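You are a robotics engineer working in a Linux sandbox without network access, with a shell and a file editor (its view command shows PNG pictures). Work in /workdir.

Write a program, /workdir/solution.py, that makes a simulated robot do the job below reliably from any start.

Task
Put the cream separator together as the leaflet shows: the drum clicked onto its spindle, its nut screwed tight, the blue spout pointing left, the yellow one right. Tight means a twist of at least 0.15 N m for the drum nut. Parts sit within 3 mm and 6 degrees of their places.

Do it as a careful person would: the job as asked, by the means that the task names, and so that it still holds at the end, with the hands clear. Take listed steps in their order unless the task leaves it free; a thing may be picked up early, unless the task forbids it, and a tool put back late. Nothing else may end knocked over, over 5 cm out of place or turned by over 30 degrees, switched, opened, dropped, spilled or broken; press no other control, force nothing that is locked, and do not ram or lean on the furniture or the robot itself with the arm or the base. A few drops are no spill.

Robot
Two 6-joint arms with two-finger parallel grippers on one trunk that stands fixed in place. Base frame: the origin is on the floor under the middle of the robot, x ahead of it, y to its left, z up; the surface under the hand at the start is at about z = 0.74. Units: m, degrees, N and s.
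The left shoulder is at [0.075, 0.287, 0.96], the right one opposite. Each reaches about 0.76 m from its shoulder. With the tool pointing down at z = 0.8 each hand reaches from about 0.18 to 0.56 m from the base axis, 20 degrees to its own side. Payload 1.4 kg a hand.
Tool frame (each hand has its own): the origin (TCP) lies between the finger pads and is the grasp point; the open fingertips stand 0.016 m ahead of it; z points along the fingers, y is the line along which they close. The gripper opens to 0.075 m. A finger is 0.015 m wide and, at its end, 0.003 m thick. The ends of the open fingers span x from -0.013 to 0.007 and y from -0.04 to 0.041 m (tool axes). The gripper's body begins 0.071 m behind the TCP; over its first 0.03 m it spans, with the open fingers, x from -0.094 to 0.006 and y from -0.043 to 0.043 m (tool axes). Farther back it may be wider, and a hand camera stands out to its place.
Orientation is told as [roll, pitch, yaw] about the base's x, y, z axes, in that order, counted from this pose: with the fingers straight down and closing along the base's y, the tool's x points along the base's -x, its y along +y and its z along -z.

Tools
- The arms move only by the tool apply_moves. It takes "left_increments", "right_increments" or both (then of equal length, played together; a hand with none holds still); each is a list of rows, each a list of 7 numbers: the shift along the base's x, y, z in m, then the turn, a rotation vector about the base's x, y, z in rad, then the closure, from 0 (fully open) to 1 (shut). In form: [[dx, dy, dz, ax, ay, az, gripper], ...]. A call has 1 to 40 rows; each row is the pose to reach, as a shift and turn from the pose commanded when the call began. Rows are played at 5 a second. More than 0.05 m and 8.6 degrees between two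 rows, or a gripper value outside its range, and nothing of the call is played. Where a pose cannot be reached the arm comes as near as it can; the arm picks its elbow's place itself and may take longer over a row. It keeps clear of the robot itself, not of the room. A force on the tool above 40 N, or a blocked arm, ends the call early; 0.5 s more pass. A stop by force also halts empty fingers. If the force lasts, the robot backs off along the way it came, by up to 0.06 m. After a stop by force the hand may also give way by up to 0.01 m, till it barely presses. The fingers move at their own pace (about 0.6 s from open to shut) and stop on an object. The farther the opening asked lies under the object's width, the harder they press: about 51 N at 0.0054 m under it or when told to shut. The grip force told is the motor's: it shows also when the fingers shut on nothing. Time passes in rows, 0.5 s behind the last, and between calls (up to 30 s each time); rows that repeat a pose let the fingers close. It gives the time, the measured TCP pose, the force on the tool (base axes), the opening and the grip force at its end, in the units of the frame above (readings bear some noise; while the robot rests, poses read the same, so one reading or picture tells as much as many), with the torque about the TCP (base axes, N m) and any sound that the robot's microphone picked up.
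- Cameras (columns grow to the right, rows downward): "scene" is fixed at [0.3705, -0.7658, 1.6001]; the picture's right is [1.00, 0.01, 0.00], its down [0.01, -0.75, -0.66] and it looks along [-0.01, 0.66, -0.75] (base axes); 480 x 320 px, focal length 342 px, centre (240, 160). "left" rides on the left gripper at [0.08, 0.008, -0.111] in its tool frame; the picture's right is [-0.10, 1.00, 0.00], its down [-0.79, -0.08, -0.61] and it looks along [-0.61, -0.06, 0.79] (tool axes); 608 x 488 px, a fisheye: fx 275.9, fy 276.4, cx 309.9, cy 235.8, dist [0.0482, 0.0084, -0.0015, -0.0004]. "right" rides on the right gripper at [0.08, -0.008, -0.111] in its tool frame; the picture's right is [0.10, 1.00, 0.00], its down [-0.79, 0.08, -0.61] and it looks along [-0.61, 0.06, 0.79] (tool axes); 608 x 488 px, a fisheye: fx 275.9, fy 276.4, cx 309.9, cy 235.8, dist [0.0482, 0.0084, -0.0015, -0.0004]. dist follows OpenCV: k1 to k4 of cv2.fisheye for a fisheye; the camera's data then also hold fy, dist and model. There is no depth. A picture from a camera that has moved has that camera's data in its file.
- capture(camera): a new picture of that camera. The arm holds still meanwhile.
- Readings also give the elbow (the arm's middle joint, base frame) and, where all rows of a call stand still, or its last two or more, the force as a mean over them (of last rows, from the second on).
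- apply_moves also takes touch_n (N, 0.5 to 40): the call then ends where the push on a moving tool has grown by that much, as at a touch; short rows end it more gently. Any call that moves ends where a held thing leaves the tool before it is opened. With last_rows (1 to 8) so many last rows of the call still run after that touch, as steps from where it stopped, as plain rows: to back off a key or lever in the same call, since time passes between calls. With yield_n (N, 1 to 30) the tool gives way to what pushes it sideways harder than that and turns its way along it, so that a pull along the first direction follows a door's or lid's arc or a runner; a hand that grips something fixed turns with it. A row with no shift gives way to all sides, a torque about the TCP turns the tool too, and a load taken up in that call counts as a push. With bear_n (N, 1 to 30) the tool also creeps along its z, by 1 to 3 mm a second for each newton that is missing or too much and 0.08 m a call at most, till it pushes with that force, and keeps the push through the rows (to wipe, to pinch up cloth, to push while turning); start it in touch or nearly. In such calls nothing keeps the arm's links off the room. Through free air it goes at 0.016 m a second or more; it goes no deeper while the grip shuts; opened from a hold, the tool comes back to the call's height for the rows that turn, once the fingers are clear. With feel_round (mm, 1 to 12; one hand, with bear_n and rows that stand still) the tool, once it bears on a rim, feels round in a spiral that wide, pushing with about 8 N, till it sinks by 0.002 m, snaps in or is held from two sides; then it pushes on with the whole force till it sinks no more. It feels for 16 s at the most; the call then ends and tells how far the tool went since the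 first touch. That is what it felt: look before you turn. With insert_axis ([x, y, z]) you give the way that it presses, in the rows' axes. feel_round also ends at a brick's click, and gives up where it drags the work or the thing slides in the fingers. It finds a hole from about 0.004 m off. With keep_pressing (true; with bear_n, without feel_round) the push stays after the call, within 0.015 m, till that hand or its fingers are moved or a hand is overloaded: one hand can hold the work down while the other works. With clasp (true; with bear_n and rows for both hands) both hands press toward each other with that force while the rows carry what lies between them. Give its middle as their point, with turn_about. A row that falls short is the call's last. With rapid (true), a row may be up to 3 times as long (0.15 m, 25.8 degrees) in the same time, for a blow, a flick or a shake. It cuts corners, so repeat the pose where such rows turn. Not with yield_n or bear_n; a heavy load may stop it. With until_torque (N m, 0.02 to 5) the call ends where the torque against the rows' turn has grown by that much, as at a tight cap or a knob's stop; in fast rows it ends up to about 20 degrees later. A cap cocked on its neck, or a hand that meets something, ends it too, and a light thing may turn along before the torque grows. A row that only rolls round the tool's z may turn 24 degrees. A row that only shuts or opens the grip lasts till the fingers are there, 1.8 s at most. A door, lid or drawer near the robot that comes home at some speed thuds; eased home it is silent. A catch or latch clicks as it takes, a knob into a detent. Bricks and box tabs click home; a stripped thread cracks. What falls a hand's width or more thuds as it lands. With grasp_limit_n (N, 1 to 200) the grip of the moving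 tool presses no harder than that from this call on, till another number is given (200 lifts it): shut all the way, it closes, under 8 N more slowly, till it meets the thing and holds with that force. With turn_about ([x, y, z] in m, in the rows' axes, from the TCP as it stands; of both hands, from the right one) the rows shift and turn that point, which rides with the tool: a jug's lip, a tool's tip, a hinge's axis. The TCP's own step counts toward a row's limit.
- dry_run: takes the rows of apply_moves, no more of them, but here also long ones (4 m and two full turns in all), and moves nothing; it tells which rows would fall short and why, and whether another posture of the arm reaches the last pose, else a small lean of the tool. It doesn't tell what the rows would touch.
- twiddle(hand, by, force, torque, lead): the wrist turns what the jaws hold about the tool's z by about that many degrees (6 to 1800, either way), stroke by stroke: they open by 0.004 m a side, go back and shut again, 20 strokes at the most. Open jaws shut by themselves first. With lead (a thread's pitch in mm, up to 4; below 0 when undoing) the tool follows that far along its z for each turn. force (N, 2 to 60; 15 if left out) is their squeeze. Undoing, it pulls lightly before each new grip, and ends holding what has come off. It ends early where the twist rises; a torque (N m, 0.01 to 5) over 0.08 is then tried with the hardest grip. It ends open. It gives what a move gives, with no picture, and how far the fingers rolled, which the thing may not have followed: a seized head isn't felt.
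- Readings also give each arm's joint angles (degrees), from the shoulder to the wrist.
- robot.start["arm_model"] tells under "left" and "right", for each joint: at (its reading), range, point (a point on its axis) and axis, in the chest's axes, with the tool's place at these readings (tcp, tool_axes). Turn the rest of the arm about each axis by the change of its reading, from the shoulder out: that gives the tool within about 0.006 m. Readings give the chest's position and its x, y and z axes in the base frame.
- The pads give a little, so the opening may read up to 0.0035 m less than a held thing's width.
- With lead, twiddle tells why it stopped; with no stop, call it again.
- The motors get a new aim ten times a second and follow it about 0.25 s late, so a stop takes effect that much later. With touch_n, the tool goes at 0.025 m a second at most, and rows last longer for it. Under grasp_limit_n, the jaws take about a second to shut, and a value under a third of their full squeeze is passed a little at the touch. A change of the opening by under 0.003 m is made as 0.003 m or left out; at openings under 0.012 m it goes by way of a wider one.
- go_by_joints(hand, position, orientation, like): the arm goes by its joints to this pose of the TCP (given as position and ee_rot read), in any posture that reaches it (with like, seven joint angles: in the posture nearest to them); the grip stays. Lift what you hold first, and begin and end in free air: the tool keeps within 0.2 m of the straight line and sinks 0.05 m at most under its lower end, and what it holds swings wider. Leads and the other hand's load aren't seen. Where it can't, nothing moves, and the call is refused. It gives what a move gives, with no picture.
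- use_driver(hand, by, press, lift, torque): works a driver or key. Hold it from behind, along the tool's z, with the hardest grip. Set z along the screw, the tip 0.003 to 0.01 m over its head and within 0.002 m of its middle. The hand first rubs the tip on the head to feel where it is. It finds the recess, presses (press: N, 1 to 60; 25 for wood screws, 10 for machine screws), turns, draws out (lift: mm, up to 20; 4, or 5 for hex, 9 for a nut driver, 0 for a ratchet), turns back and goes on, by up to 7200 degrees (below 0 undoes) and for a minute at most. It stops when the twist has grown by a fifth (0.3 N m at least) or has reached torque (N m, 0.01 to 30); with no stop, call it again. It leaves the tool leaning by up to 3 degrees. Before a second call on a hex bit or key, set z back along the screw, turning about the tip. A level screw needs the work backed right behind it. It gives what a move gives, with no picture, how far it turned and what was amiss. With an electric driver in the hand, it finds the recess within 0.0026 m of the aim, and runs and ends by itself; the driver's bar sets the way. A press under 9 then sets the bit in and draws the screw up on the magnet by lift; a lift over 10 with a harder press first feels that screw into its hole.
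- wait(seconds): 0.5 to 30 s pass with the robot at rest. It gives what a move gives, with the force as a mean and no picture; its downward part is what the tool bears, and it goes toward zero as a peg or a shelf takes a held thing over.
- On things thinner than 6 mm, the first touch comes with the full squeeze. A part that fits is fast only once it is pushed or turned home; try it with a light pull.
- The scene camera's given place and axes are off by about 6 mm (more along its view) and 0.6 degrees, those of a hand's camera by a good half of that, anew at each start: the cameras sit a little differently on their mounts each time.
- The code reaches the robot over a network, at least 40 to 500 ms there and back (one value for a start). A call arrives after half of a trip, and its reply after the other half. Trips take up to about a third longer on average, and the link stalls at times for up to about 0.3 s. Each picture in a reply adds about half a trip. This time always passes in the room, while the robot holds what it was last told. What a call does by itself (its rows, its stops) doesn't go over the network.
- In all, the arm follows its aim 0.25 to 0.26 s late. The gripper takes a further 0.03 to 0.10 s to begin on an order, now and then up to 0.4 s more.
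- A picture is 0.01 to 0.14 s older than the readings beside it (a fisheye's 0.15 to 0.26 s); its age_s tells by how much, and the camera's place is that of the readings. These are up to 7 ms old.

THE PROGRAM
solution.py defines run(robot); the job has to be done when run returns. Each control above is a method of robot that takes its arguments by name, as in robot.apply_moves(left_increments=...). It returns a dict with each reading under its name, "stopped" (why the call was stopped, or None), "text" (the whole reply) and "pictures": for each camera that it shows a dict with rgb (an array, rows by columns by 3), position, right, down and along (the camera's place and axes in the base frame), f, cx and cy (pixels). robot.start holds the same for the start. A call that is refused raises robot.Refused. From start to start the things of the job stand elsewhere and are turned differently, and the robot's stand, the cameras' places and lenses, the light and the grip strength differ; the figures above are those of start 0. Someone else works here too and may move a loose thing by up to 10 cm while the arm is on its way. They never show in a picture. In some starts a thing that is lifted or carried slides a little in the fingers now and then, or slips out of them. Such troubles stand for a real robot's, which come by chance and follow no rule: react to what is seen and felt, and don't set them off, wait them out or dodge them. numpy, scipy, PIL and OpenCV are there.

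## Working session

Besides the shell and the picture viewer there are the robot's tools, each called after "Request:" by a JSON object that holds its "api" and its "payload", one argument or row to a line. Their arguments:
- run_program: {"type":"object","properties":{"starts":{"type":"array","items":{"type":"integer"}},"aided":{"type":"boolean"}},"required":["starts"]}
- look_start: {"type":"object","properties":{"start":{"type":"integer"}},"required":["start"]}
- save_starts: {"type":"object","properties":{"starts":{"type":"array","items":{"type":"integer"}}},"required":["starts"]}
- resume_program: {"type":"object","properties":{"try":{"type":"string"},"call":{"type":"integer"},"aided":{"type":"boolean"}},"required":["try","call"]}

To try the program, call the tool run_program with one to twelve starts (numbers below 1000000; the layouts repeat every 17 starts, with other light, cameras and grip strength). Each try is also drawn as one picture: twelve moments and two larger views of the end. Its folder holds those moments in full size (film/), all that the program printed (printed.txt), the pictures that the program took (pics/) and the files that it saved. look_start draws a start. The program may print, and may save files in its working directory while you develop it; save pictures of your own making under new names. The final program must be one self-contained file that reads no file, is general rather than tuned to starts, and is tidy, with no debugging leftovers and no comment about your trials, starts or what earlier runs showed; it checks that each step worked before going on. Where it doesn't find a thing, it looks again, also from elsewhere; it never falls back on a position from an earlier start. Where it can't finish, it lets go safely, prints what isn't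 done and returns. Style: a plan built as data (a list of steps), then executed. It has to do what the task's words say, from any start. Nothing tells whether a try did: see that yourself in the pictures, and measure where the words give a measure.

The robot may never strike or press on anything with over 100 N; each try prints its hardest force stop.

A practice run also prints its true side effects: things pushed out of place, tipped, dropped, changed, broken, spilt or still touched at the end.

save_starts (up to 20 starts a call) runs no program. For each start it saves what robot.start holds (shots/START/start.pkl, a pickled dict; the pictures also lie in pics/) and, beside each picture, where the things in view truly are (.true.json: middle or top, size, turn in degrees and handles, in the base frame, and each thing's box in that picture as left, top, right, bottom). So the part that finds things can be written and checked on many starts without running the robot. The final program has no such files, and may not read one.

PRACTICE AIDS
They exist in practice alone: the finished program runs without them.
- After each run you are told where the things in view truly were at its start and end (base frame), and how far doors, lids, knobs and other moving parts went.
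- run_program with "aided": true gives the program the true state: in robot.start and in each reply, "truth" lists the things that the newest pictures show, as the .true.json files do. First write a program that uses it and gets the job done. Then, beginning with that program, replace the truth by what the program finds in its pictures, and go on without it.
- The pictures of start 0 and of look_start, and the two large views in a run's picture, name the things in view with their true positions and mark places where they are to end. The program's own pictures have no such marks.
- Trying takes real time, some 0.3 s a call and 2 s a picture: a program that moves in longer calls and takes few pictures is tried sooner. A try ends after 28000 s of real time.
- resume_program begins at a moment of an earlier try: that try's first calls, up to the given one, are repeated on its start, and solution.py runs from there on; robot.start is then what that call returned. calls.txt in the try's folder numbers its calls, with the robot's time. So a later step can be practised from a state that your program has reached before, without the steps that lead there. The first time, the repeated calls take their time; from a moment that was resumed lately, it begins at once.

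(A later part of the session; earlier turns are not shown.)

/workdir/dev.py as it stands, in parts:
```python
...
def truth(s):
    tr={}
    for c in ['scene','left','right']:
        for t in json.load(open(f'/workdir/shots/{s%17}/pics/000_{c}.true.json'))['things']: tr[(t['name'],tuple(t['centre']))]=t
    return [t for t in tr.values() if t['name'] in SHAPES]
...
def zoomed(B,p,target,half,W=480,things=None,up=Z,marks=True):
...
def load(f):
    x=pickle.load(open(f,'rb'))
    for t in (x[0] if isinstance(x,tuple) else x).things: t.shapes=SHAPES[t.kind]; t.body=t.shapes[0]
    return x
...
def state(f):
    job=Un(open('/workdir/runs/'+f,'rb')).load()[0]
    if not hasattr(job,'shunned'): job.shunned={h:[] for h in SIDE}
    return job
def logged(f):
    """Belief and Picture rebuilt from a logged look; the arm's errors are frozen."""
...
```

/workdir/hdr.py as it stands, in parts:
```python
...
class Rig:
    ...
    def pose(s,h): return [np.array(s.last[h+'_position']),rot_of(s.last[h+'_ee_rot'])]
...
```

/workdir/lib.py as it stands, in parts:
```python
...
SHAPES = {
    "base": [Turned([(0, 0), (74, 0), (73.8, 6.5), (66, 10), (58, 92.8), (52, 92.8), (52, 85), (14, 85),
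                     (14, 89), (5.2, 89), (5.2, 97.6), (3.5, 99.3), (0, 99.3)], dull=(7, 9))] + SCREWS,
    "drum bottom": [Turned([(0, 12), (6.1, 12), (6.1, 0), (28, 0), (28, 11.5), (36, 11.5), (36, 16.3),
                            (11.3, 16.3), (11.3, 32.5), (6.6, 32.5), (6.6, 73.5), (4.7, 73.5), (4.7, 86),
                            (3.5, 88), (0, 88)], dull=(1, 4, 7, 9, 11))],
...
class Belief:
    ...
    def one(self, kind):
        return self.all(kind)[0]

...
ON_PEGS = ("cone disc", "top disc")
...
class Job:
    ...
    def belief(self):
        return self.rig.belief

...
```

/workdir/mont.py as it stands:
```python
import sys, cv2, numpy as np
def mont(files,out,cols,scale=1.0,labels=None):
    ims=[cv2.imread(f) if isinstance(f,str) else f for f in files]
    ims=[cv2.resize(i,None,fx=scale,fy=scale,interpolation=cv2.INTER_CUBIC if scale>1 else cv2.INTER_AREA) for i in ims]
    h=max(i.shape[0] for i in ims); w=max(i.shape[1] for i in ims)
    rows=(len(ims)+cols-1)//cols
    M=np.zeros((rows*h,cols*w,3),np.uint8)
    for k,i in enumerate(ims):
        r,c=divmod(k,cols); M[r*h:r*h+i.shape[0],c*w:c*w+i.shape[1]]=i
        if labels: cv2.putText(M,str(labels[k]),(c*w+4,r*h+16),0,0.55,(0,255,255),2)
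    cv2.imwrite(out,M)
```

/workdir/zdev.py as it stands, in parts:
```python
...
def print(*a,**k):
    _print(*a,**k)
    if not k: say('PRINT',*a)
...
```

```bash
cd /workdir; ls runs | tail -15; grep -n -E "nut|SEARCH|found|PRINT|CHECKPOINT" runs/050_start46/trace.txt | cut -c1-220 | head -90; cat t41.py; cat dev.py
```

```text
050_start42
050_start43
050_start44
050_start46
050_start47
050_start48
051_start43
sv_start10
sv_start11
sv_start12
sv_start13
sv_start14
sv_start15
sv_start16
sv_start9
2:[41 105] CHECKPOINT 0 call 41
9:[55 168] look l base.65 bott.60 nut.46 | bott [ -0.7  -0.8 114.3] tilt[ 0.4 -0.2] yaw130
36:[86 263] look l base.69 bott.43 nut.18 | bott [-0.5  1.1 93.3] tilt[ 0.5 -0.1] yaw130
37:[88 267] look l base.73 bott.50 nut.22 | bott [-0.7  0.9 93.1] tilt[ 0.6 -0.1] yaw130
42:[96 284] CHECKPOINT 1 call 96
45:[104 305] look r disc.79 nut.45 stop.46 | disc [-149.1 -238.9   21.9] tilt[-0.2  0.1] yaw0
47:[108 313] look r base.81 disc.77 disc.47 nut.48 | disc [-148.9 -240.2   59.1] tilt[-0.7 -0.3] yaw0
60:[123 342] CHECKPOINT 2 call 123
77:[147 392] CHECKPOINT 3 call 147
97:[174 448] CHECKPOINT 4 call 174
117:[203 509] CHECKPOINT 5 call 203
119:[207 521] look r base.77 disc.57 floa.46 nut.42! | disc [ -66.6 -417.6   21.5] tilt[-0.3  0.3] yaw0
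120:[207 521] PRINT cone disc: something nearby has moved
121:[208 524] SEARCH drum nut
128:[232 570]   found [-197.9 -267.3   32.6] tilt[55.4 -2.3] yaw-179
146:[257 628] CHECKPOINT 6 call 257
148:[261 639] look r base.80 disc.63 nut.27! | disc [ -63.3 -329.6   21.9] tilt[-0.4  0.1] yaw0
149:[261 639] PRINT cone disc: something nearby has moved
150:[262 642] SEARCH drum nut
154:[274 664]   found [-175.3 -217.1   15.9] tilt[-56.9   3.7] yaw21
173:[302 721] CHECKPOINT 7 call 302
189:[325 768] CHECKPOINT 8 call 325
196:[342 810] look l base.74 hood.73 nut.36! | hood [ -1.6  -1.5 187.9] tilt[ 0.6 -0.2] yaw-30
198:[344 814] look l base.72 hood.70 nut.27! stop.40 | hood [ -0.3  -0.3 130.4] tilt[-0.1 -0. ] yaw-30
202:[350 826] look l base.73 hood.66 nut.38! | hood [ -0.1  -0.4 105.2] tilt[-0.4  0.4] yaw-30
204:[351 826] CHECKPOINT 9 call 351
205:[351 826] SEARCH drum nut
209:[365 858]   found [-202.7 -273.4   14.1] tilt[55.6 -2.6] yaw169
210:[365 858] PRINT drum nut: the drum nut can't be gripped where it is
211:[365 858] SEARCH drum nut
215:[377 880]   found [-175.3 -240.3   17.6] tilt[-57.1   1. ] yaw28
216:[377 880] PRINT drum nut: the drum nut can't be gripped where it is
217:[377 880] SEARCH drum nut
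221:[389 904]   found [-183.5 -227.1   27.4] tilt[-55.5   1.8] yaw-6
222:[389 904] PRINT drum nut: the drum nut can't be gripped where it is
223:[389 904] SEARCH drum nut
227:[401 927]   found [-174.7 -241.5   13. ] tilt[-56.9   1.9] yaw31
228:[401 927] PRINT drum nut: the drum nut can't be gripped where it is
229:[401 927] SEARCH drum nut
233:[413 950]   found [-174.6 -227.8   13.2] tilt[-56.5   2.5] yaw-6
234:[413 950] PRINT drum nut: the drum nut can't be gripped where it is
235:[413 950] SEARCH drum nut
239:[425 973]   found [-188.  -238.8   15.3] tilt[55.8 -3.5] yaw156
240:[425 973] PRINT drum nut: the drum nut can't be gripped where it is
241:[425 973] SEARCH drum nut
245:[437 996]   found [-174.6 -236.1   13.2] tilt[-57.    2.5] yaw45
246:[437 996] PRINT drum nut: the drum nut can't be gripped where it is
247:[437 996] SEARCH drum nut
251:[449 1019]   found [-174.8 -242.6   12.8] tilt[-56.8   1.7] yaw15
252:[449 1019] PRINT drum nut: the drum nut can't be gripped where it is
253:[449 1019] PRINT TROUBLE the drum nut failed 8 times
254:[452 1028] END [('hood', 43.0, 0, 0.845), ('skim', 97.0, 0, 0.74), ('crea', 86.0, 0, 0.74), ('cham', -83.0, 0, 0.74), ('floa', 75.0, 0, 0.74), ('tank', 49.0, 0, 0.74), ('stop', -92.0, 0, 0.752), ('bott', 43.0, 0, 0.8
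from dev import *
job=state('047_start29/state07.pkl')
for ns in ((254,258,262),(270,274,278)):
    L=[logged(f'runs/047_start29/look{n:04}.pkl') for n in ns]
    B=L[0][0]
    B.errors['right'][SEAT]=L[0][0].errors['right'][SEAT]
    B.things.append(Thing('drum nut',np.arange(6)+len(B.covariance))); B.covariance=np.zeros((len(B.covariance)+6,)*2); B.woods=job.belief.woods
    job.rig.belief=B; t=B.things[-1]
    allowed=norm(GRID-[0.428,-0.347])<0.15
    for g in job.guesses_anyhow([p for _,p in L],t,allowed): print(ns,round(g.merit,2),g.pose[:3,3]*1000,g.pose[:2,2]/DEG)
import glob,pickle,json,time,sys
import types
src=''.join(open(f).read() for f in sorted(glob.glob('/workdir/src/[a-y]_*.py')))
import os
if open('/workdir/lib.py').read()!=src:
    open(f'/workdir/lib.{os.getpid()}','w').write(src); os.replace(f'/workdir/lib.{os.getpid()}','/workdir/lib.py')
from lib import *
import lib
from mont import mont
np.set_printoptions(suppress=True,linewidth=200,precision=2)
def pose_of(r,h): return frame(r[h+'_position'],Rotation.from_euler('xyz',r[h+'_ee_rot'],degrees=True).as_matrix()@DOWN)
def old_pics(f):
    L=pickle.load(open(f,'rb')); out=[]; cmd={}
    for e in L:
        cmd[e['h']]=joints_for(e['h'],frame(*e['cmd']))
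        if e['kind']=='cap':
            rd={}
            for h in SIDE:
                q=joints_for(h,pose_of(e['r'],h)); rd[h]=Reading(q,cmd.get(h,q)-q,e['r'][h+'_width'])
            out.append(Picture(e['pic'],e['h'],rd))
    return out
def truth(s):
    tr={}
    for c in ['scene','left','right']:
        for t in json.load(open(f'/workdir/shots/{s%17}/pics/000_{c}.true.json'))['things']: tr[(t['name'],tuple(t['centre']))]=t
    return [t for t in tr.values() if t['name'] in SHAPES]
def true_pose(t):
    p=np.array([*t['centre'][:2],t['foot_top_z'][0]]); R=turn(t['yaw']*DEG*Z)
    if 'spout' in t['name']: p-=0.039*R[:,0]
    return frame(p,R)
def draw(B,pic,scale=2,things=None,rot=True):
    im=cv2.resize(np.ascontiguousarray(pic.rgb[:370,:,::-1]),None,fx=scale,fy=scale,interpolation=cv2.INTER_CUBIC)
    for t in things or B.known():
        for u,v in pic.project(B.visible_edges(pic,t,B.where(t))[0]): cv2.circle(im,(int(round((u+.5)*scale-.5)),int(round((v+.5)*scale-.5))),0 if scale<3 else 1,(255,0,255),-1)
    return cv2.rotate(im,cv2.ROTATE_180) if rot else im
KINDS=['base','drum bottom']+['cone disc']*6+['top disc','drum hood','drum nut','skim spout','cream spout','float chamber','milk float','milk tank','tank stopper']
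def zoomed(B,p,target,half,W=480,things=None,up=Z,marks=True):
    o=p.eye; a=target-o; D=norm(a); a=a/D; r=unit(np.cross(a,up)); d=np.cross(a,r); f=W/2/(half/D)
    u,v=np.meshgrid(np.arange(W)-W/2,np.arange(W)-W/2)
    m=p.project(o+(a+u[...,None]/f*r+v[...,None]/f*d)).astype(np.float32)
    im=cv2.remap(np.ascontiguousarray(p.rgb[...,::-1]),m[...,0],m[...,1],cv2.INTER_LANCZOS4)
    for t in (things or B.known()) if marks else []:
        c=B.visible_edges(p,t,B.where(t))[0]-o
        for x,y,z in zip(c@r,c@d,c@a):
            if z>0: cv2.circle(im,(int(round(x/z*f+W/2)),int(round(y/z*f+W/2))),1,(255,0,255),-1)
    return im

def load(f):
    x=pickle.load(open(f,'rb'))
    for t in (x[0] if isinstance(x,tuple) else x).things: t.shapes=SHAPES[t.kind]; t.body=t.shapes[0]
    return x
def ALLSH(): return [x for v in SHAPES.values() for x in v if x is not NOZZLE_TIP]+[PEG,COLLAR,HOLDER,COLUMN,TRUNK,NOZZLE_TIP]
class Un(pickle.Unpickler):
    def persistent_load(s,i): return None if i=='robot' else ALLSH()[i[1]]
    def find_class(s,m,n):
        if n=='eval': return lambda x: getattr(lib,x)
        return super().find_class(m,n)
def state(f):
    job=Un(open('/workdir/runs/'+f,'rb')).load()[0]
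    if not hasattr(job,'shunned'): job.shunned={h:[] for h in SIDE}
    return job
def logged(f):
    """Belief and Picture rebuilt from a logged look; the arm's errors are frozen."""
    d=pickle.load(open(f,'rb')); h=d['hand']; B=Belief([k for k,_,_ in d['things']])
    B.covariance*=0; B.errors={x:np.zeros(36) for x in SIDE}
    q=joints_for(h,d['tool']); B.readings={x:Reading(q,np.zeros(6),d['width']) for x in SIDE}
    B.errors[h][SEAT]=difference(inverse(d['tool'])@d['pose'],MOUNT[h])
    for t,(k,pose,holder) in zip(B.things,d['things']): t.pose=pose
    p=Picture(dict(rgb=cv2.imdecode(d['jpg'],1)[...,::-1],f=d['focal'][0],fy=d['focal'][1],cx=d['centre'][0]+.5,cy=d['centre'][1]+.5,dist=d['bend'][:4][::-1]),h,B.readings)
    B.attend(p); return B,p
def try_shapes(kind,files,profiles,dev=(1.5,1.5,2,1)):
    L=[logged(f) for f in files]; P0=[B.one(kind).pose for B,p in L]
    for name,shape in profiles.items():
        qs=[]
        for (B,p),pose in zip(L,P0):
            t=B.one(kind); t.body=shape; t.shapes=[shape]+t.shapes[1:]; B.suppose(t,pose,spread(*dev)); qs.append(B.see(p,t,9) or 0)
        print(name,np.round(np.mean(qs),3),np.round(qs,2))
```

```bash
cd /workdir; export OMP_NUM_THREADS=1 OPENBLAS_NUM_THREADS=1; cat sh.py; ls runs/050_start46 | head -30 | tr '\n' ' '; sed -n 117,130p runs/050_start46/trace.txt | cut -c1-200; python3 - <<'E'
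from dev import *
job=state('050_start46/state05.pkl')
t=job.belief.one('drum nut'); print(t.pose[:3,3]*1000,t.pose[:3,2], job.belief.one('base').pose[:3,3]*1000)
print([ (x['name'],x['centre'],x['tilt'],x['foot_top_z']) for x in truth(46) if 'nut' in x['name'] or 'stopper' in x['name']])
ims=[]
for n in (104,207,212,216,220,224,228,232):
    try: B,p=logged(f'runs/050_start46/look{n:04}.pkl')
    except Exception as e: print(n,e); continue
    ims.append(zoomed(B,p,t.pose[:3,3],0.06,W=360))
im=np.vstack([np.hstack(ims[:4]),np.hstack((ims[4:]+[ims[0]*0]*4)[:4])])
cv2.imwrite('v/a.png',im)
E
```

```text
# usage: sh.py RUN n1 n2 ... [raw|full] : zoomed overlays of logged looks
import sys,glob,pickle,cv2,numpy as np
from mont import mont
run=glob.glob('/workdir/runs/'+sys.argv[1]+'*')[0]; opt=[a for a in sys.argv[2:] if not a.isdigit()]; ims=[]; ns=[int(a) for a in sys.argv[2:] if a.isdigit()]
U=lambda v:v/np.linalg.norm(v)
for n in ns:
    d=pickle.load(open(f'{run}/look{n:04}.pkl','rb')); im=cv2.imdecode(d['jpg'],1); o=d['pose'][:3,3]; R=d['pose'][:3,:3]
    def proj(p):
        c=(p-o)@R; r=np.maximum(np.hypot(c[...,0],c[...,1]),1e-9); t=np.minimum(np.arctan2(r,c[...,2]),1.6); return c[...,:2]*(t*np.polyval(d['bend'],t*t)/r)[...,None]*d['focal']+d['centre']
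    if 'full' in opt:
        im=im[:370].copy()
        if 'raw' not in opt:
            for u,v in proj(d['edges']): cv2.circle(im,(int(round(u)),int(round(v))),0,(255,0,255),-1)
        ims.append(cv2.rotate(im,cv2.ROTATE_180)); continue
    W=400; a=d['target']-o; D=np.linalg.norm(a); a=a/D; r=U(np.cross(a,[0,0,1])); dn=np.cross(a,r); f=W/2/min(d['half']/D,1.0)
    u,v=np.meshgrid(np.arange(W)-W/2,np.arange(W)-W/2); m=proj(o+(a+u[...,None]/f*r+v[...,None]/f*dn)).astype(np.float32)
    im=cv2.remap(im,m[...,0],m[...,1],cv2.INTER_LANCZOS4); c=d['edges']-o
    if 'raw' not in opt:
        for x,y,z in zip(c@r,c@dn,c@a):
            if z>0.01: cv2.circle(im,(int(round(x/z*f+W/2)),int(round(y/z*f+W/2))),1,(255,0,255),-1)
    ims.append(im)
mont(ims,'/workdir/v/a.png',min(len(ims),3 if 'full' in opt else 4),labels=ns)
calls.txt film film.png look0045.pkl look0047.pkl look0052.pkl look0055.pkl look0057.pkl look0065.pkl look0073.pkl look0082.pkl look0086.pkl look0088.pkl look0102.pkl look0104.pkl look0108.pkl look0111.pkl look0113.pkl look0122.pkl look0127.pkl look0129.pkl look0133.pkl look0136.pkl look0138.pkl look0146.pkl look0151.pkl look0153.pkl look0157.pkl look0160.pkl look0162.pkl [203 509] CHECKPOINT 5 call 203
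[203 509] TAKE cone disc right cost0.5 w56 tilt20 h10 [ 288.3 -343.4  771.6] [-14.4  13.2 143.1  25.   70.4 -95. ] 
[207 521] look r base.77 disc.57 floa.46 nut.42! | disc [ -66.6 -417.6   21.5] tilt[-0.3  0.3] yaw0
[207 521] PRINT cone disc: something nearby has moved
[208 524] SEARCH drum nut
[212 532] look r base.61 tank.43 crea.50 disc.83 stop.46 | disc [ -66.4 -417.7   21.5] tilt[-0.3  0.3] yaw0
[216 538] look r disc.81 | disc [ -66.4 -417.7   21.5] tilt[-0.3  0.2] yaw0
[220 546] look r base.66 disc.77 stop.49 | disc [ -66.5 -417.8   21.5] tilt[-0.3  0.3] yaw0
[224 555] look r  | disc [ -66.5 -417.8   21.5] tilt[-0.3  0.3] yaw0
[228 563] look r base.61 crea.37 | disc [ -66.5 -417.8   21.5] tilt[-0.3  0.3] yaw0
[232 570] look r base.66 | disc [ -66.5 -417.8   21.5] tilt[-0.3  0.3] yaw0
[232 570]   found [-197.9 -267.3   32.6] tilt[55.4 -2.3] yaw-179
[232 570] TAKE cone disc right cost0.5 w56 tilt20 h10 [ 289.4 -336.1  771.5] [ -4.9  13.2 143.1  25.  110.2  95. ] 
[236 584] look r disc.69 | disc [ -66.4 -417.7   21.6] tilt[-0.3  0.3] yaw0
[ 420.27 -348.7   747.32] [ 0.64 -0.07  0.77] [354.45  77.99 739.77]
[('tank stopper', [0.376, -0.34, 0.813], 0, [0.752, 0.874]), ('drum nut', [0.428, -0.347, 0.753], 29, [0.74, 0.766])]
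```

View /workdir/v/a.png

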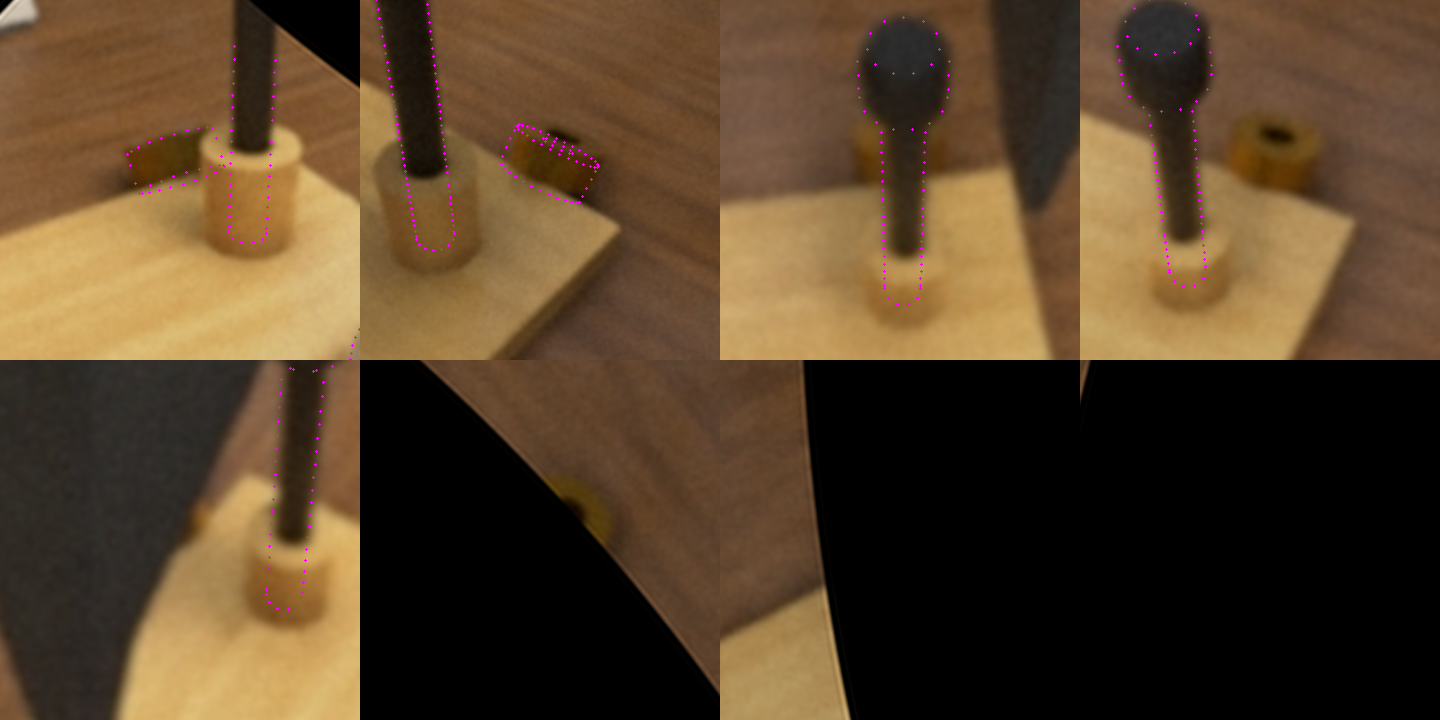

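```bash
cd /workdir; cat src/c_picture.py; sed -n 1,110p src/a_geometry.py
```

```text
# ---------------------------------------------------------------- pictures

DIRECTIONS = 8

# Hues as log(red / green) and log(blue / green) against the table's wood, and their widths.
HUES = {"green": (-0.85, 0.2, 0.25, 0.16), "blue": (-0.75, 0.72, 0.25, 0.2), "yellow": (-0.11, -0.75, 0.13, 0.32),
        "red": (0.75, 0.1, 0.3, 0.25), "orange": (0.24, -0.38, 0.13, 0.25), "brass": (-0.1, -0.6, 0.14, 0.28),
        "grey": (-0.31, 0.38, 0.11, 0.17), "black": (-0.13, 0.14, 0.2, 0.25)}
TABLE_TOP = np.stack(np.meshgrid(np.arange(0.3, 0.68, 0.012), np.arange(-0.55, 0.6, 0.012), [TABLE]), -1).reshape(-1, 3)


def smooth(image, sigma):
    return cv2.GaussianBlur(image, (0, 0), sigma)


def behind_stand(eye, points, margin=4 * MM):
    """Which points the robot's own stand hides from an eye: the rays to them cross its top or its underside."""
    rays = points - eye
    shares = (STAND_EDGE[2] - np.array([0, STAND_THICKNESS]) - eye[..., 2:]) / (rays[..., 2:] + 1e-12)
    return np.any((shares > 0) & (shares < 0.99) & (eye[..., :1] + shares * rays[..., :1] < STAND_EDGE[0] + margin), axis=-1)


class Picture:
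    """A hand camera's picture, with the readings of both arms at its moment."""

    def __init__(self, data, hand, readings):
        self.hand, self.readings = hand, readings
        self.rgb = np.asarray(data["rgb"])[:400]
        self.focal = np.array([data["f"], data["fy"]])
        self.centre = np.array([data["cx"], data["cy"]]) - 0.5
        self.bend = np.r_[np.array(data["dist"])[::-1], 1]
        self.tone = smooth(np.sqrt(self.rgb.astype(np.float32) + 8), 0.6)
        self.size = np.array(self.rgb.shape[1::-1])
        self.pose = self.clear = None
        self.maps = {}

    def aim(self, pose, mount):
        """Takes the camera's pose, and masks the lens's rim and the gripper."""
        self.pose = pose
        clear = np.zeros(self.rgb.shape[:2], np.uint8)
        cv2.circle(clear, tuple(self.centre.astype(int).tolist()), 312, 1, -1)
        clear[:4] = clear[:, :4] = clear[:, -4:] = clear[-35:] = 0
        width = self.readings[self.hand].width
        for block in [PALM] + [f for wedge in FINGER_WEDGES for f in both_fingers(wedge, width)]:
            pixels = self.lens(carry(inverse(mount), solid(block, (4, 4, 4))))
            hull = cv2.convexHull(np.rint(pixels).astype(np.int32))
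            cv2.fillConvexPoly(clear, hull, 0)
            cv2.polylines(clear, [hull], True, 0, 6)
        self.clear = clear > 0

    def lens(self, points):
        off_axis = np.maximum(np.hypot(points[..., 0], points[..., 1]), 1e-9)
        angle = np.minimum(np.arctan2(off_axis, points[..., 2]), 1.6)
        scale = angle * np.polyval(self.bend, angle * angle) / off_axis
        return points[..., :2] * scale[..., None] * self.focal + self.centre

    @property
    def eye(self):
        return self.pose[:3, 3]

    def project(self, points):
        return self.lens((points - self.eye) @ self.pose[:3, :3])

    def cells(self, pixels):
        cells = np.clip(pixels + 0.5, 0, self.size - 1).astype(np.int32)
        return cells[..., 1], cells[..., 0]

    def shows(self, points):
        return self.clear[self.cells(self.project(points))] & ~behind_stand(self.eye, points)

    def linear(self, points, tangents, centre):
        """Pixels of edge points, the edges' normals, and how the pixels follow a twist about centre."""
        pixels = self.project(points)
        slope = (self.project(points[:, None] + 1e-5 * np.eye(3)) - pixels[:, None]).transpose(0, 2, 1) / 1e-5
        along = unit(np.einsum("nij,nj->ni", slope, tangents))
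        follow = np.concatenate([slope, np.cross((points - centre)[:, None], slope)], axis=2)
        return pixels, along[:, ::-1] * [1, -1], follow

    def edge_map(self, blur):
        """Edge strength from 0 to 1 for each direction of the normal, spread over blur pixels."""
        if blur not in self.maps:
            gx, gy = (cv2.Sobel(self.tone, -1, *d, ksize=3) / 8 for d in ((1, 0), (0, 1)))
            xx, xy, yy = ((a * b).sum(2) for a, b in ((gx, gx), (gx, gy), (gy, gy)))
            size = np.sqrt(xx + yy) + 1e-6
            ridge = np.clip(size / smooth(size, 1.5) - 0.7, 0, 0.5) * 2
            strength = ridge * size**2 / (size**2 + 0.3**2)
            layers = []
            for angle in np.arange(DIRECTIONS) * np.pi / DIRECTIONS:
                c, s = float(np.cos(angle)), float(np.sin(angle))
                layer = strength * ((c * c * xx + 2 * c * s * xy + s * s * yy) / size**2) ** 6
                layers.append(np.minimum(smooth(layer, blur) * max(1, blur), 1) * 255)
            self.maps[blur] = np.array(layers, np.uint8)
        return self.maps[blur]

    def wood(self):
        """The table's colour, where enough of it shows."""
        colours = self.rgb[self.cells(self.project(TABLE_TOP[self.shows(TABLE_TOP)]))].astype(float) + 6
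        brown = (colours[:, 0] > 1.1 * colours[:, 1]) & (colours[:, 1] > colours[:, 2])
        return np.median(colours[brown], 0) if brown.sum() > 150 else None

    def hue_score(self, pixels, hue, wood):
        """From 0 to 1, how much the pixels have this hue; "pale" is all that isn't "brown" as wood is."""
        if hue not in self.maps:
            shade = np.log((smooth(self.rgb.astype(np.float32), 0.8) + 6) / wood.astype(np.float32))
            tint = shade[..., ::2] - shade[..., 1:2]
            if hue in ("pale", "brown"):
                score = (tint @ [-1, 0.5] > 0.28) == (hue == "pale")
            else:
                score = np.exp(-0.5 * np.sum(((tint - HUES[hue][:2]) / HUES[hue][2:]) ** 2, axis=2))
            if hue == "black":
                score *= np.clip(-3 * shade[..., 1] - 0.9, 0, 1)
            self.maps[hue] = (255 * score).astype(np.uint8)
        return self.maps[hue][self.cells(pixels)] * np.float32(1 / 255)

    def edge_score(self, pixels, normals, blur):
        layer = np.rint(np.arctan2(normals[..., 1], normals[..., 0]) * DIRECTIONS / np.pi).astype(int) % DIRECTIONS
        return self.edge_map(blur)[(layer, *self.cells(pixels))] * np.float32(1 / 255)

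    def match(self, pixels, normals, within):
        """How far along each normal the nearest clear edge lies, and how far to trust it."""
        steps = np.arange(-2 * within - 3, 2 * within + 4) * 0.5
        lines = (pixels[:, None] + steps[:, None] * normals[:, None]).astype(np.float32)
        along = (normals[:, None, ::-1] * [1, -1]).astype(np.float32)
        tone = sum(cv2.remap(self.tone, lines + k * along, None, cv2.INTER_LINEAR) for k in (-1, 0, 1)) / 3
        rise, steps = norm(tone[:, 2:] - tone[:, :-2]), steps[2:-2]
        before, here, after = rise[:, :-2], rise[:, 1:-1], rise[:, 2:]
        merit = ((here >= before) & (here > after) & (np.abs(steps) <= within)) * np.sqrt(np.maximum(here - 0.12, 0))
        merit = merit * np.exp(-0.5 * (steps / (0.6 * within)) ** 2)
        best = np.arange(len(pixels)), merit.argmax(1)
        a, b, c = before[best], here[best], after[best]
        offset = steps[best[1]] + 0.25 * (c - a) / np.maximum(2 * b - a - c, 1e-6)
        found = merit[best] > 0
        return offset * found, found * b * b / (b * b + 0.3**2)


def root(covariance):
    values, vectors = np.linalg.eigh(covariance)
    return vectors * np.sqrt(np.maximum(values, 0))


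def search_outline(picture, points, tangents, centre, covariance):
    """The twist that lays an outline best onto the picture's edges, within its uncertainty."""
    few = slice(None, None, max(1, len(points) // 90))
    pixels, normals, follow = picture.linear(points[few], tangents[few], centre)
    scale = root(covariance)
    follow = follow @ scale
    spreads, axes = np.linalg.eigh(np.einsum("nij,nik->jk", follow, follow) / len(pixels))
    spreads = np.sqrt(np.maximum(spreads, 1e-12))
    if spreads[-1] < 0.9:
        return np.zeros(6)
    tries = 1.3 * RANDOM.normal(size=(int(np.clip(150 * spreads[-1] * spreads[-2] ** 0.5, 400, 6000)), 6))
    tries[0] = 0
    for blur, jitter in [(4, 3), (4, 2), (2, 2), (2, 1.2), (1, 1), (1, 0.6), (1, 0.4)]:
        if blur > 1 and blur > spreads[-1] / 1.5:
            continue
        places = pixels + (tries @ follow.reshape(-1, 6).T).reshape(len(tries), -1, 2)
        merit = picture.edge_score(places, normals, blur).mean(1) - 0.003 * np.sum(tries**2, axis=1)
        best = tries[np.argsort(-merit)[:8 * blur + 4]]
        step = RANDOM.normal(size=(len(best) * 30, 6)) * np.minimum(jitter / spreads, 0.4)
        tries = np.vstack([best, np.repeat(best, 30, 0) + step @ axes.T])
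    return scale @ best[0]


@dataclass
class Sighting:
    """What one picture tells of a thing's pose: information about a twist from the expected one."""

    information: np.ndarray
    pull: np.ndarray
    quality: float
    surprise: float
    count: int


def fit_outline(picture, outline, centre, covariance):
    """Fits an outline, a function of the twist from its expected pose; None if too little shows."""
    points, tangents = outline(np.zeros(6))
    if len(points) < 14:
        return None
    twist = search_outline(picture, points, tangents, centre, covariance)
    for within in (3, 2, 1.5, 1.5):
        points, tangents = outline(twist)
        if len(points) < 14:
            return None
        pixels, normals, follow = picture.linear(points, tangents, centre + twist[:3])
        offset, trust = picture.match(pixels, normals, within)
        slope = np.einsum("ni,nij->nj", normals, follow)
        weight = trust / (1 + (offset / (0.3 * within)) ** 2) / 0.5**2
        information = slope.T @ (slope * weight[:, None])
        pull = slope.T @ (weight * offset) + information @ twist
        twist = covariance @ np.linalg.solve(np.eye(6) + information @ covariance, pull)
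    distance = norm(centre - picture.eye)
    sight = unit(centre - picture.eye)
    wobble = np.diag([(0.0006 * distance) ** 2] * 3 + [(0.25 * DEG) ** 2] * 3)
    wobble[:3, :3] += (0.003 * distance) ** 2 * np.outer(sight, sight)
    soften = np.linalg.inv(np.eye(6) + information @ wobble)
    information, pull = soften @ information, soften @ pull
    weighed = np.linalg.solve(np.eye(6) + information @ covariance, pull)
    quality = np.mean(trust * np.exp(-0.5 * (offset / 0.6) ** 2))
    return Sighting(information, pull, quality, np.sqrt(abs(weighed @ covariance @ weighed)), len(points))
"""Assembles the cream separator.

The two hand cameras fit the outlines of the parts. One Kalman filter holds the places of the
parts together with the errors of the arms, so every picture also improves the arms' aim. The job
is a list of steps; each is planned against a collision model, carried out, and then checked.
"""
from contextlib import suppress
from copy import deepcopy
from dataclasses import dataclass, replace
from functools import lru_cache
from itertools import chain, product

import cv2
import numpy as np
from scipy.spatial.transform import Rotation

MM = 0.001
DEG = np.pi / 180
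X, Y, Z = np.eye(3)
TABLE = 0.74
STAND_EDGE = np.array([0.164, 0, 0.86])
STAND_THICKNESS = 0.06
SIDE = {"left": 1, "right": -1}
OTHER = {"left": "right", "right": "left"}
RANDOM = np.random.default_rng(0)


class Trouble(Exception):
    """A step could not be done as planned."""


# ---------------------------------------------------------------- frames


def norm(v):
    return np.sqrt(np.sum(np.square(v), axis=-1))


def unit(v):
    return v / np.maximum(norm(v), 1e-12)[..., None]


def turn(vector):
    return cv2.Rodrigues(np.array(vector, float))[0]


def turn_vector(rotation):
    return Rotation.from_matrix(rotation).as_rotvec()


def turn_onto(a, b):
    """The least rotation that takes direction a to direction b."""
    axis = np.cross(a, b)
    if norm(axis) < 1e-9:
        return np.eye(3) if a @ b > 0 else turn(np.pi * unit(np.cross(a, X + Y / 3)))
    return turn(unit(axis) * np.arctan2(norm(axis), a @ b))


def angle_between(a, b):
    return np.arctan2(norm(np.cross(a, b)), a @ b)


def wrap(angle):
    return (angle + np.pi) % (2 * np.pi) - np.pi


def frame(position=(0, 0, 0), rotation=np.eye(3)):
    pose = np.eye(4)
    pose[:3, :3], pose[:3, 3] = rotation, position
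    return pose


def inverse(pose):
    return frame(-pose[:3, 3] @ pose[:3, :3], pose[:3, :3].T)


def carry(pose, points):
    return points @ pose[:3, :3].T + pose[:3, 3]


def shifted(pose, shift):
    return frame(pose[:3, 3] + shift, pose[:3, :3])


def nudged(pose, twist, centre):
    """The pose shifted by twist[:3] and turned about centre by twist[3:]."""
    rotation = turn(twist[3:])
    return frame(centre + twist[:3] + rotation @ (pose[:3, 3] - centre), rotation @ pose[:3, :3])


def difference(to, start):
    return np.r_[to[:3, 3] - start[:3, 3], turn_vector(to[:3, :3] @ start[:3, :3].T)]


def blend(start, to, share):
    return nudged(start, share * difference(to, start), start[:3, 3])


def twists(centre, axes=np.eye(3)):
    """Shifts along the axes and turns about them through centre, as twists at the origin."""
    return np.block([[axes, np.cross(centre, axes.T).T], [np.zeros((3, 3)), axes]])


def heading(vector):
    return np.arctan2(vector[1], vector[0])


# ---------------------------------------------------------------- the arms' geometry

DOWN = np.diag([-1.0, 1.0, -1.0])
```

```bash
cd /workdir; export OMP_NUM_THREADS=1 OPENBLAS_NUM_THREADS=1; python3 - <<'E'
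from dev import *
for s in (12,0,5):
    tr={}
    for c in ['scene','left','right']:
        for t in json.load(open(f'/workdir/shots/{s}/pics/000_{c}.true.json'))['things']: tr[(t['name'],tuple(t.get('centre',[])))]=t
    for t in tr.values():
        if t['name'] not in SHAPES or t['name'] in ON_PEGS+('tank stopper',): print(s,{k:v for k,v in t.items() if k in('name','centre','size','yaw')})
job=state('050_start46/state05.pkl'); print(job.room.board)
E
```

```text
12 {'name': 'cone disc', 'centre': [0.207, -0.158, 0.771], 'size': [0.056, 0.056, 0.018], 'yaw': -92.0}
12 {'name': 'cone disc', 'centre': [0.203, -0.246, 0.771], 'size': [0.056, 0.056, 0.018], 'yaw': -92.0}
12 {'name': 'cone disc', 'centre': [0.2, -0.334, 0.771], 'size': [0.056, 0.056, 0.018], 'yaw': -92.0}
12 {'name': 'cone disc', 'centre': [0.294, -0.161, 0.771], 'size': [0.056, 0.056, 0.018], 'yaw': -92.0}
12 {'name': 'cone disc', 'centre': [0.291, -0.249, 0.771], 'size': [0.056, 0.056, 0.018], 'yaw': -92.0}
12 {'name': 'cone disc', 'centre': [0.288, -0.337, 0.771], 'size': [0.056, 0.056, 0.018], 'yaw': -92.0}
12 {'name': 'top disc', 'centre': [0.382, -0.164, 0.777], 'size': [0.056, 0.056, 0.03], 'yaw': -92.0}
12 {'name': 'tank stopper', 'centre': [0.376, -0.34, 0.813], 'size': [0.022, 0.022, 0.122], 'yaw': -92.0}
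0 {'name': 'cone disc', 'centre': [0.255, -0.142, 0.771], 'size': [0.056, 0.056, 0.018], 'yaw': -91.0}
0 {'name': 'cone disc', 'centre': [0.253, -0.23, 0.771], 'size': [0.056, 0.056, 0.018], 'yaw': -91.0}
0 {'name': 'cone disc', 'centre': [0.252, -0.318, 0.771], 'size': [0.056, 0.056, 0.018], 'yaw': -91.0}
0 {'name': 'cone disc', 'centre': [0.343, -0.144, 0.771], 'size': [0.056, 0.056, 0.018], 'yaw': -91.0}
0 {'name': 'cone disc', 'centre': [0.341, -0.232, 0.771], 'size': [0.056, 0.056, 0.018], 'yaw': -91.0}
0 {'name': 'cone disc', 'centre': [0.34, -0.32, 0.771], 'size': [0.056, 0.056, 0.018], 'yaw': -91.0}
0 {'name': 'top disc', 'centre': [0.431, -0.145, 0.777], 'size': [0.056, 0.056, 0.03], 'yaw': -91.0}
0 {'name': 'tank stopper', 'centre': [0.428, -0.321, 0.813], 'size': [0.022, 0.022, 0.122], 'yaw': -91.0}
5 {'name': 'cone disc', 'centre': [0.298, -0.256, 0.771], 'size': [0.056, 0.056, 0.018], 'yaw': -93.0}
5 {'name': 'cone disc', 'centre': [0.293, -0.343, 0.771], 'size': [0.056, 0.056, 0.018], 'yaw': -93.0}
5 {'name': 'cone disc', 'centre': [0.289, -0.431, 0.771], 'size': [0.056, 0.056, 0.018], 'yaw': -93.0}
5 {'name': 'cone disc', 'centre': [0.386, -0.26, 0.771], 'size': [0.056, 0.056, 0.018], 'yaw': -93.0}
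5 {'name': 'cone disc', 'centre': [0.381, -0.348, 0.771], 'size': [0.056, 0.056, 0.018], 'yaw': -93.0}
5 {'name': 'cone disc', 'centre': [0.377, -0.436, 0.771], 'size': [0.056, 0.056, 0.018], 'yaw': -93.0}
5 {'name': 'top disc', 'centre': [0.473, -0.264, 0.777], 'size': [0.056, 0.056, 0.03], 'yaw': -93.0}
5 {'name': 'tank stopper', 'centre': [0.465, -0.44, 0.813], 'size': [0.022, 0.022, 0.122], 'yaw': -93.0}
(array([[ 0.03, -1.  ,  0.  ,  0.29],
       [ 1.  ,  0.03,  0.  , -0.25],
       [ 0.  ,  0.  ,  1.  ,  0.75],
       [ 0.  ,  0.  ,  0.  ,  1.  ]]), array([0.13, 0.13]))
```

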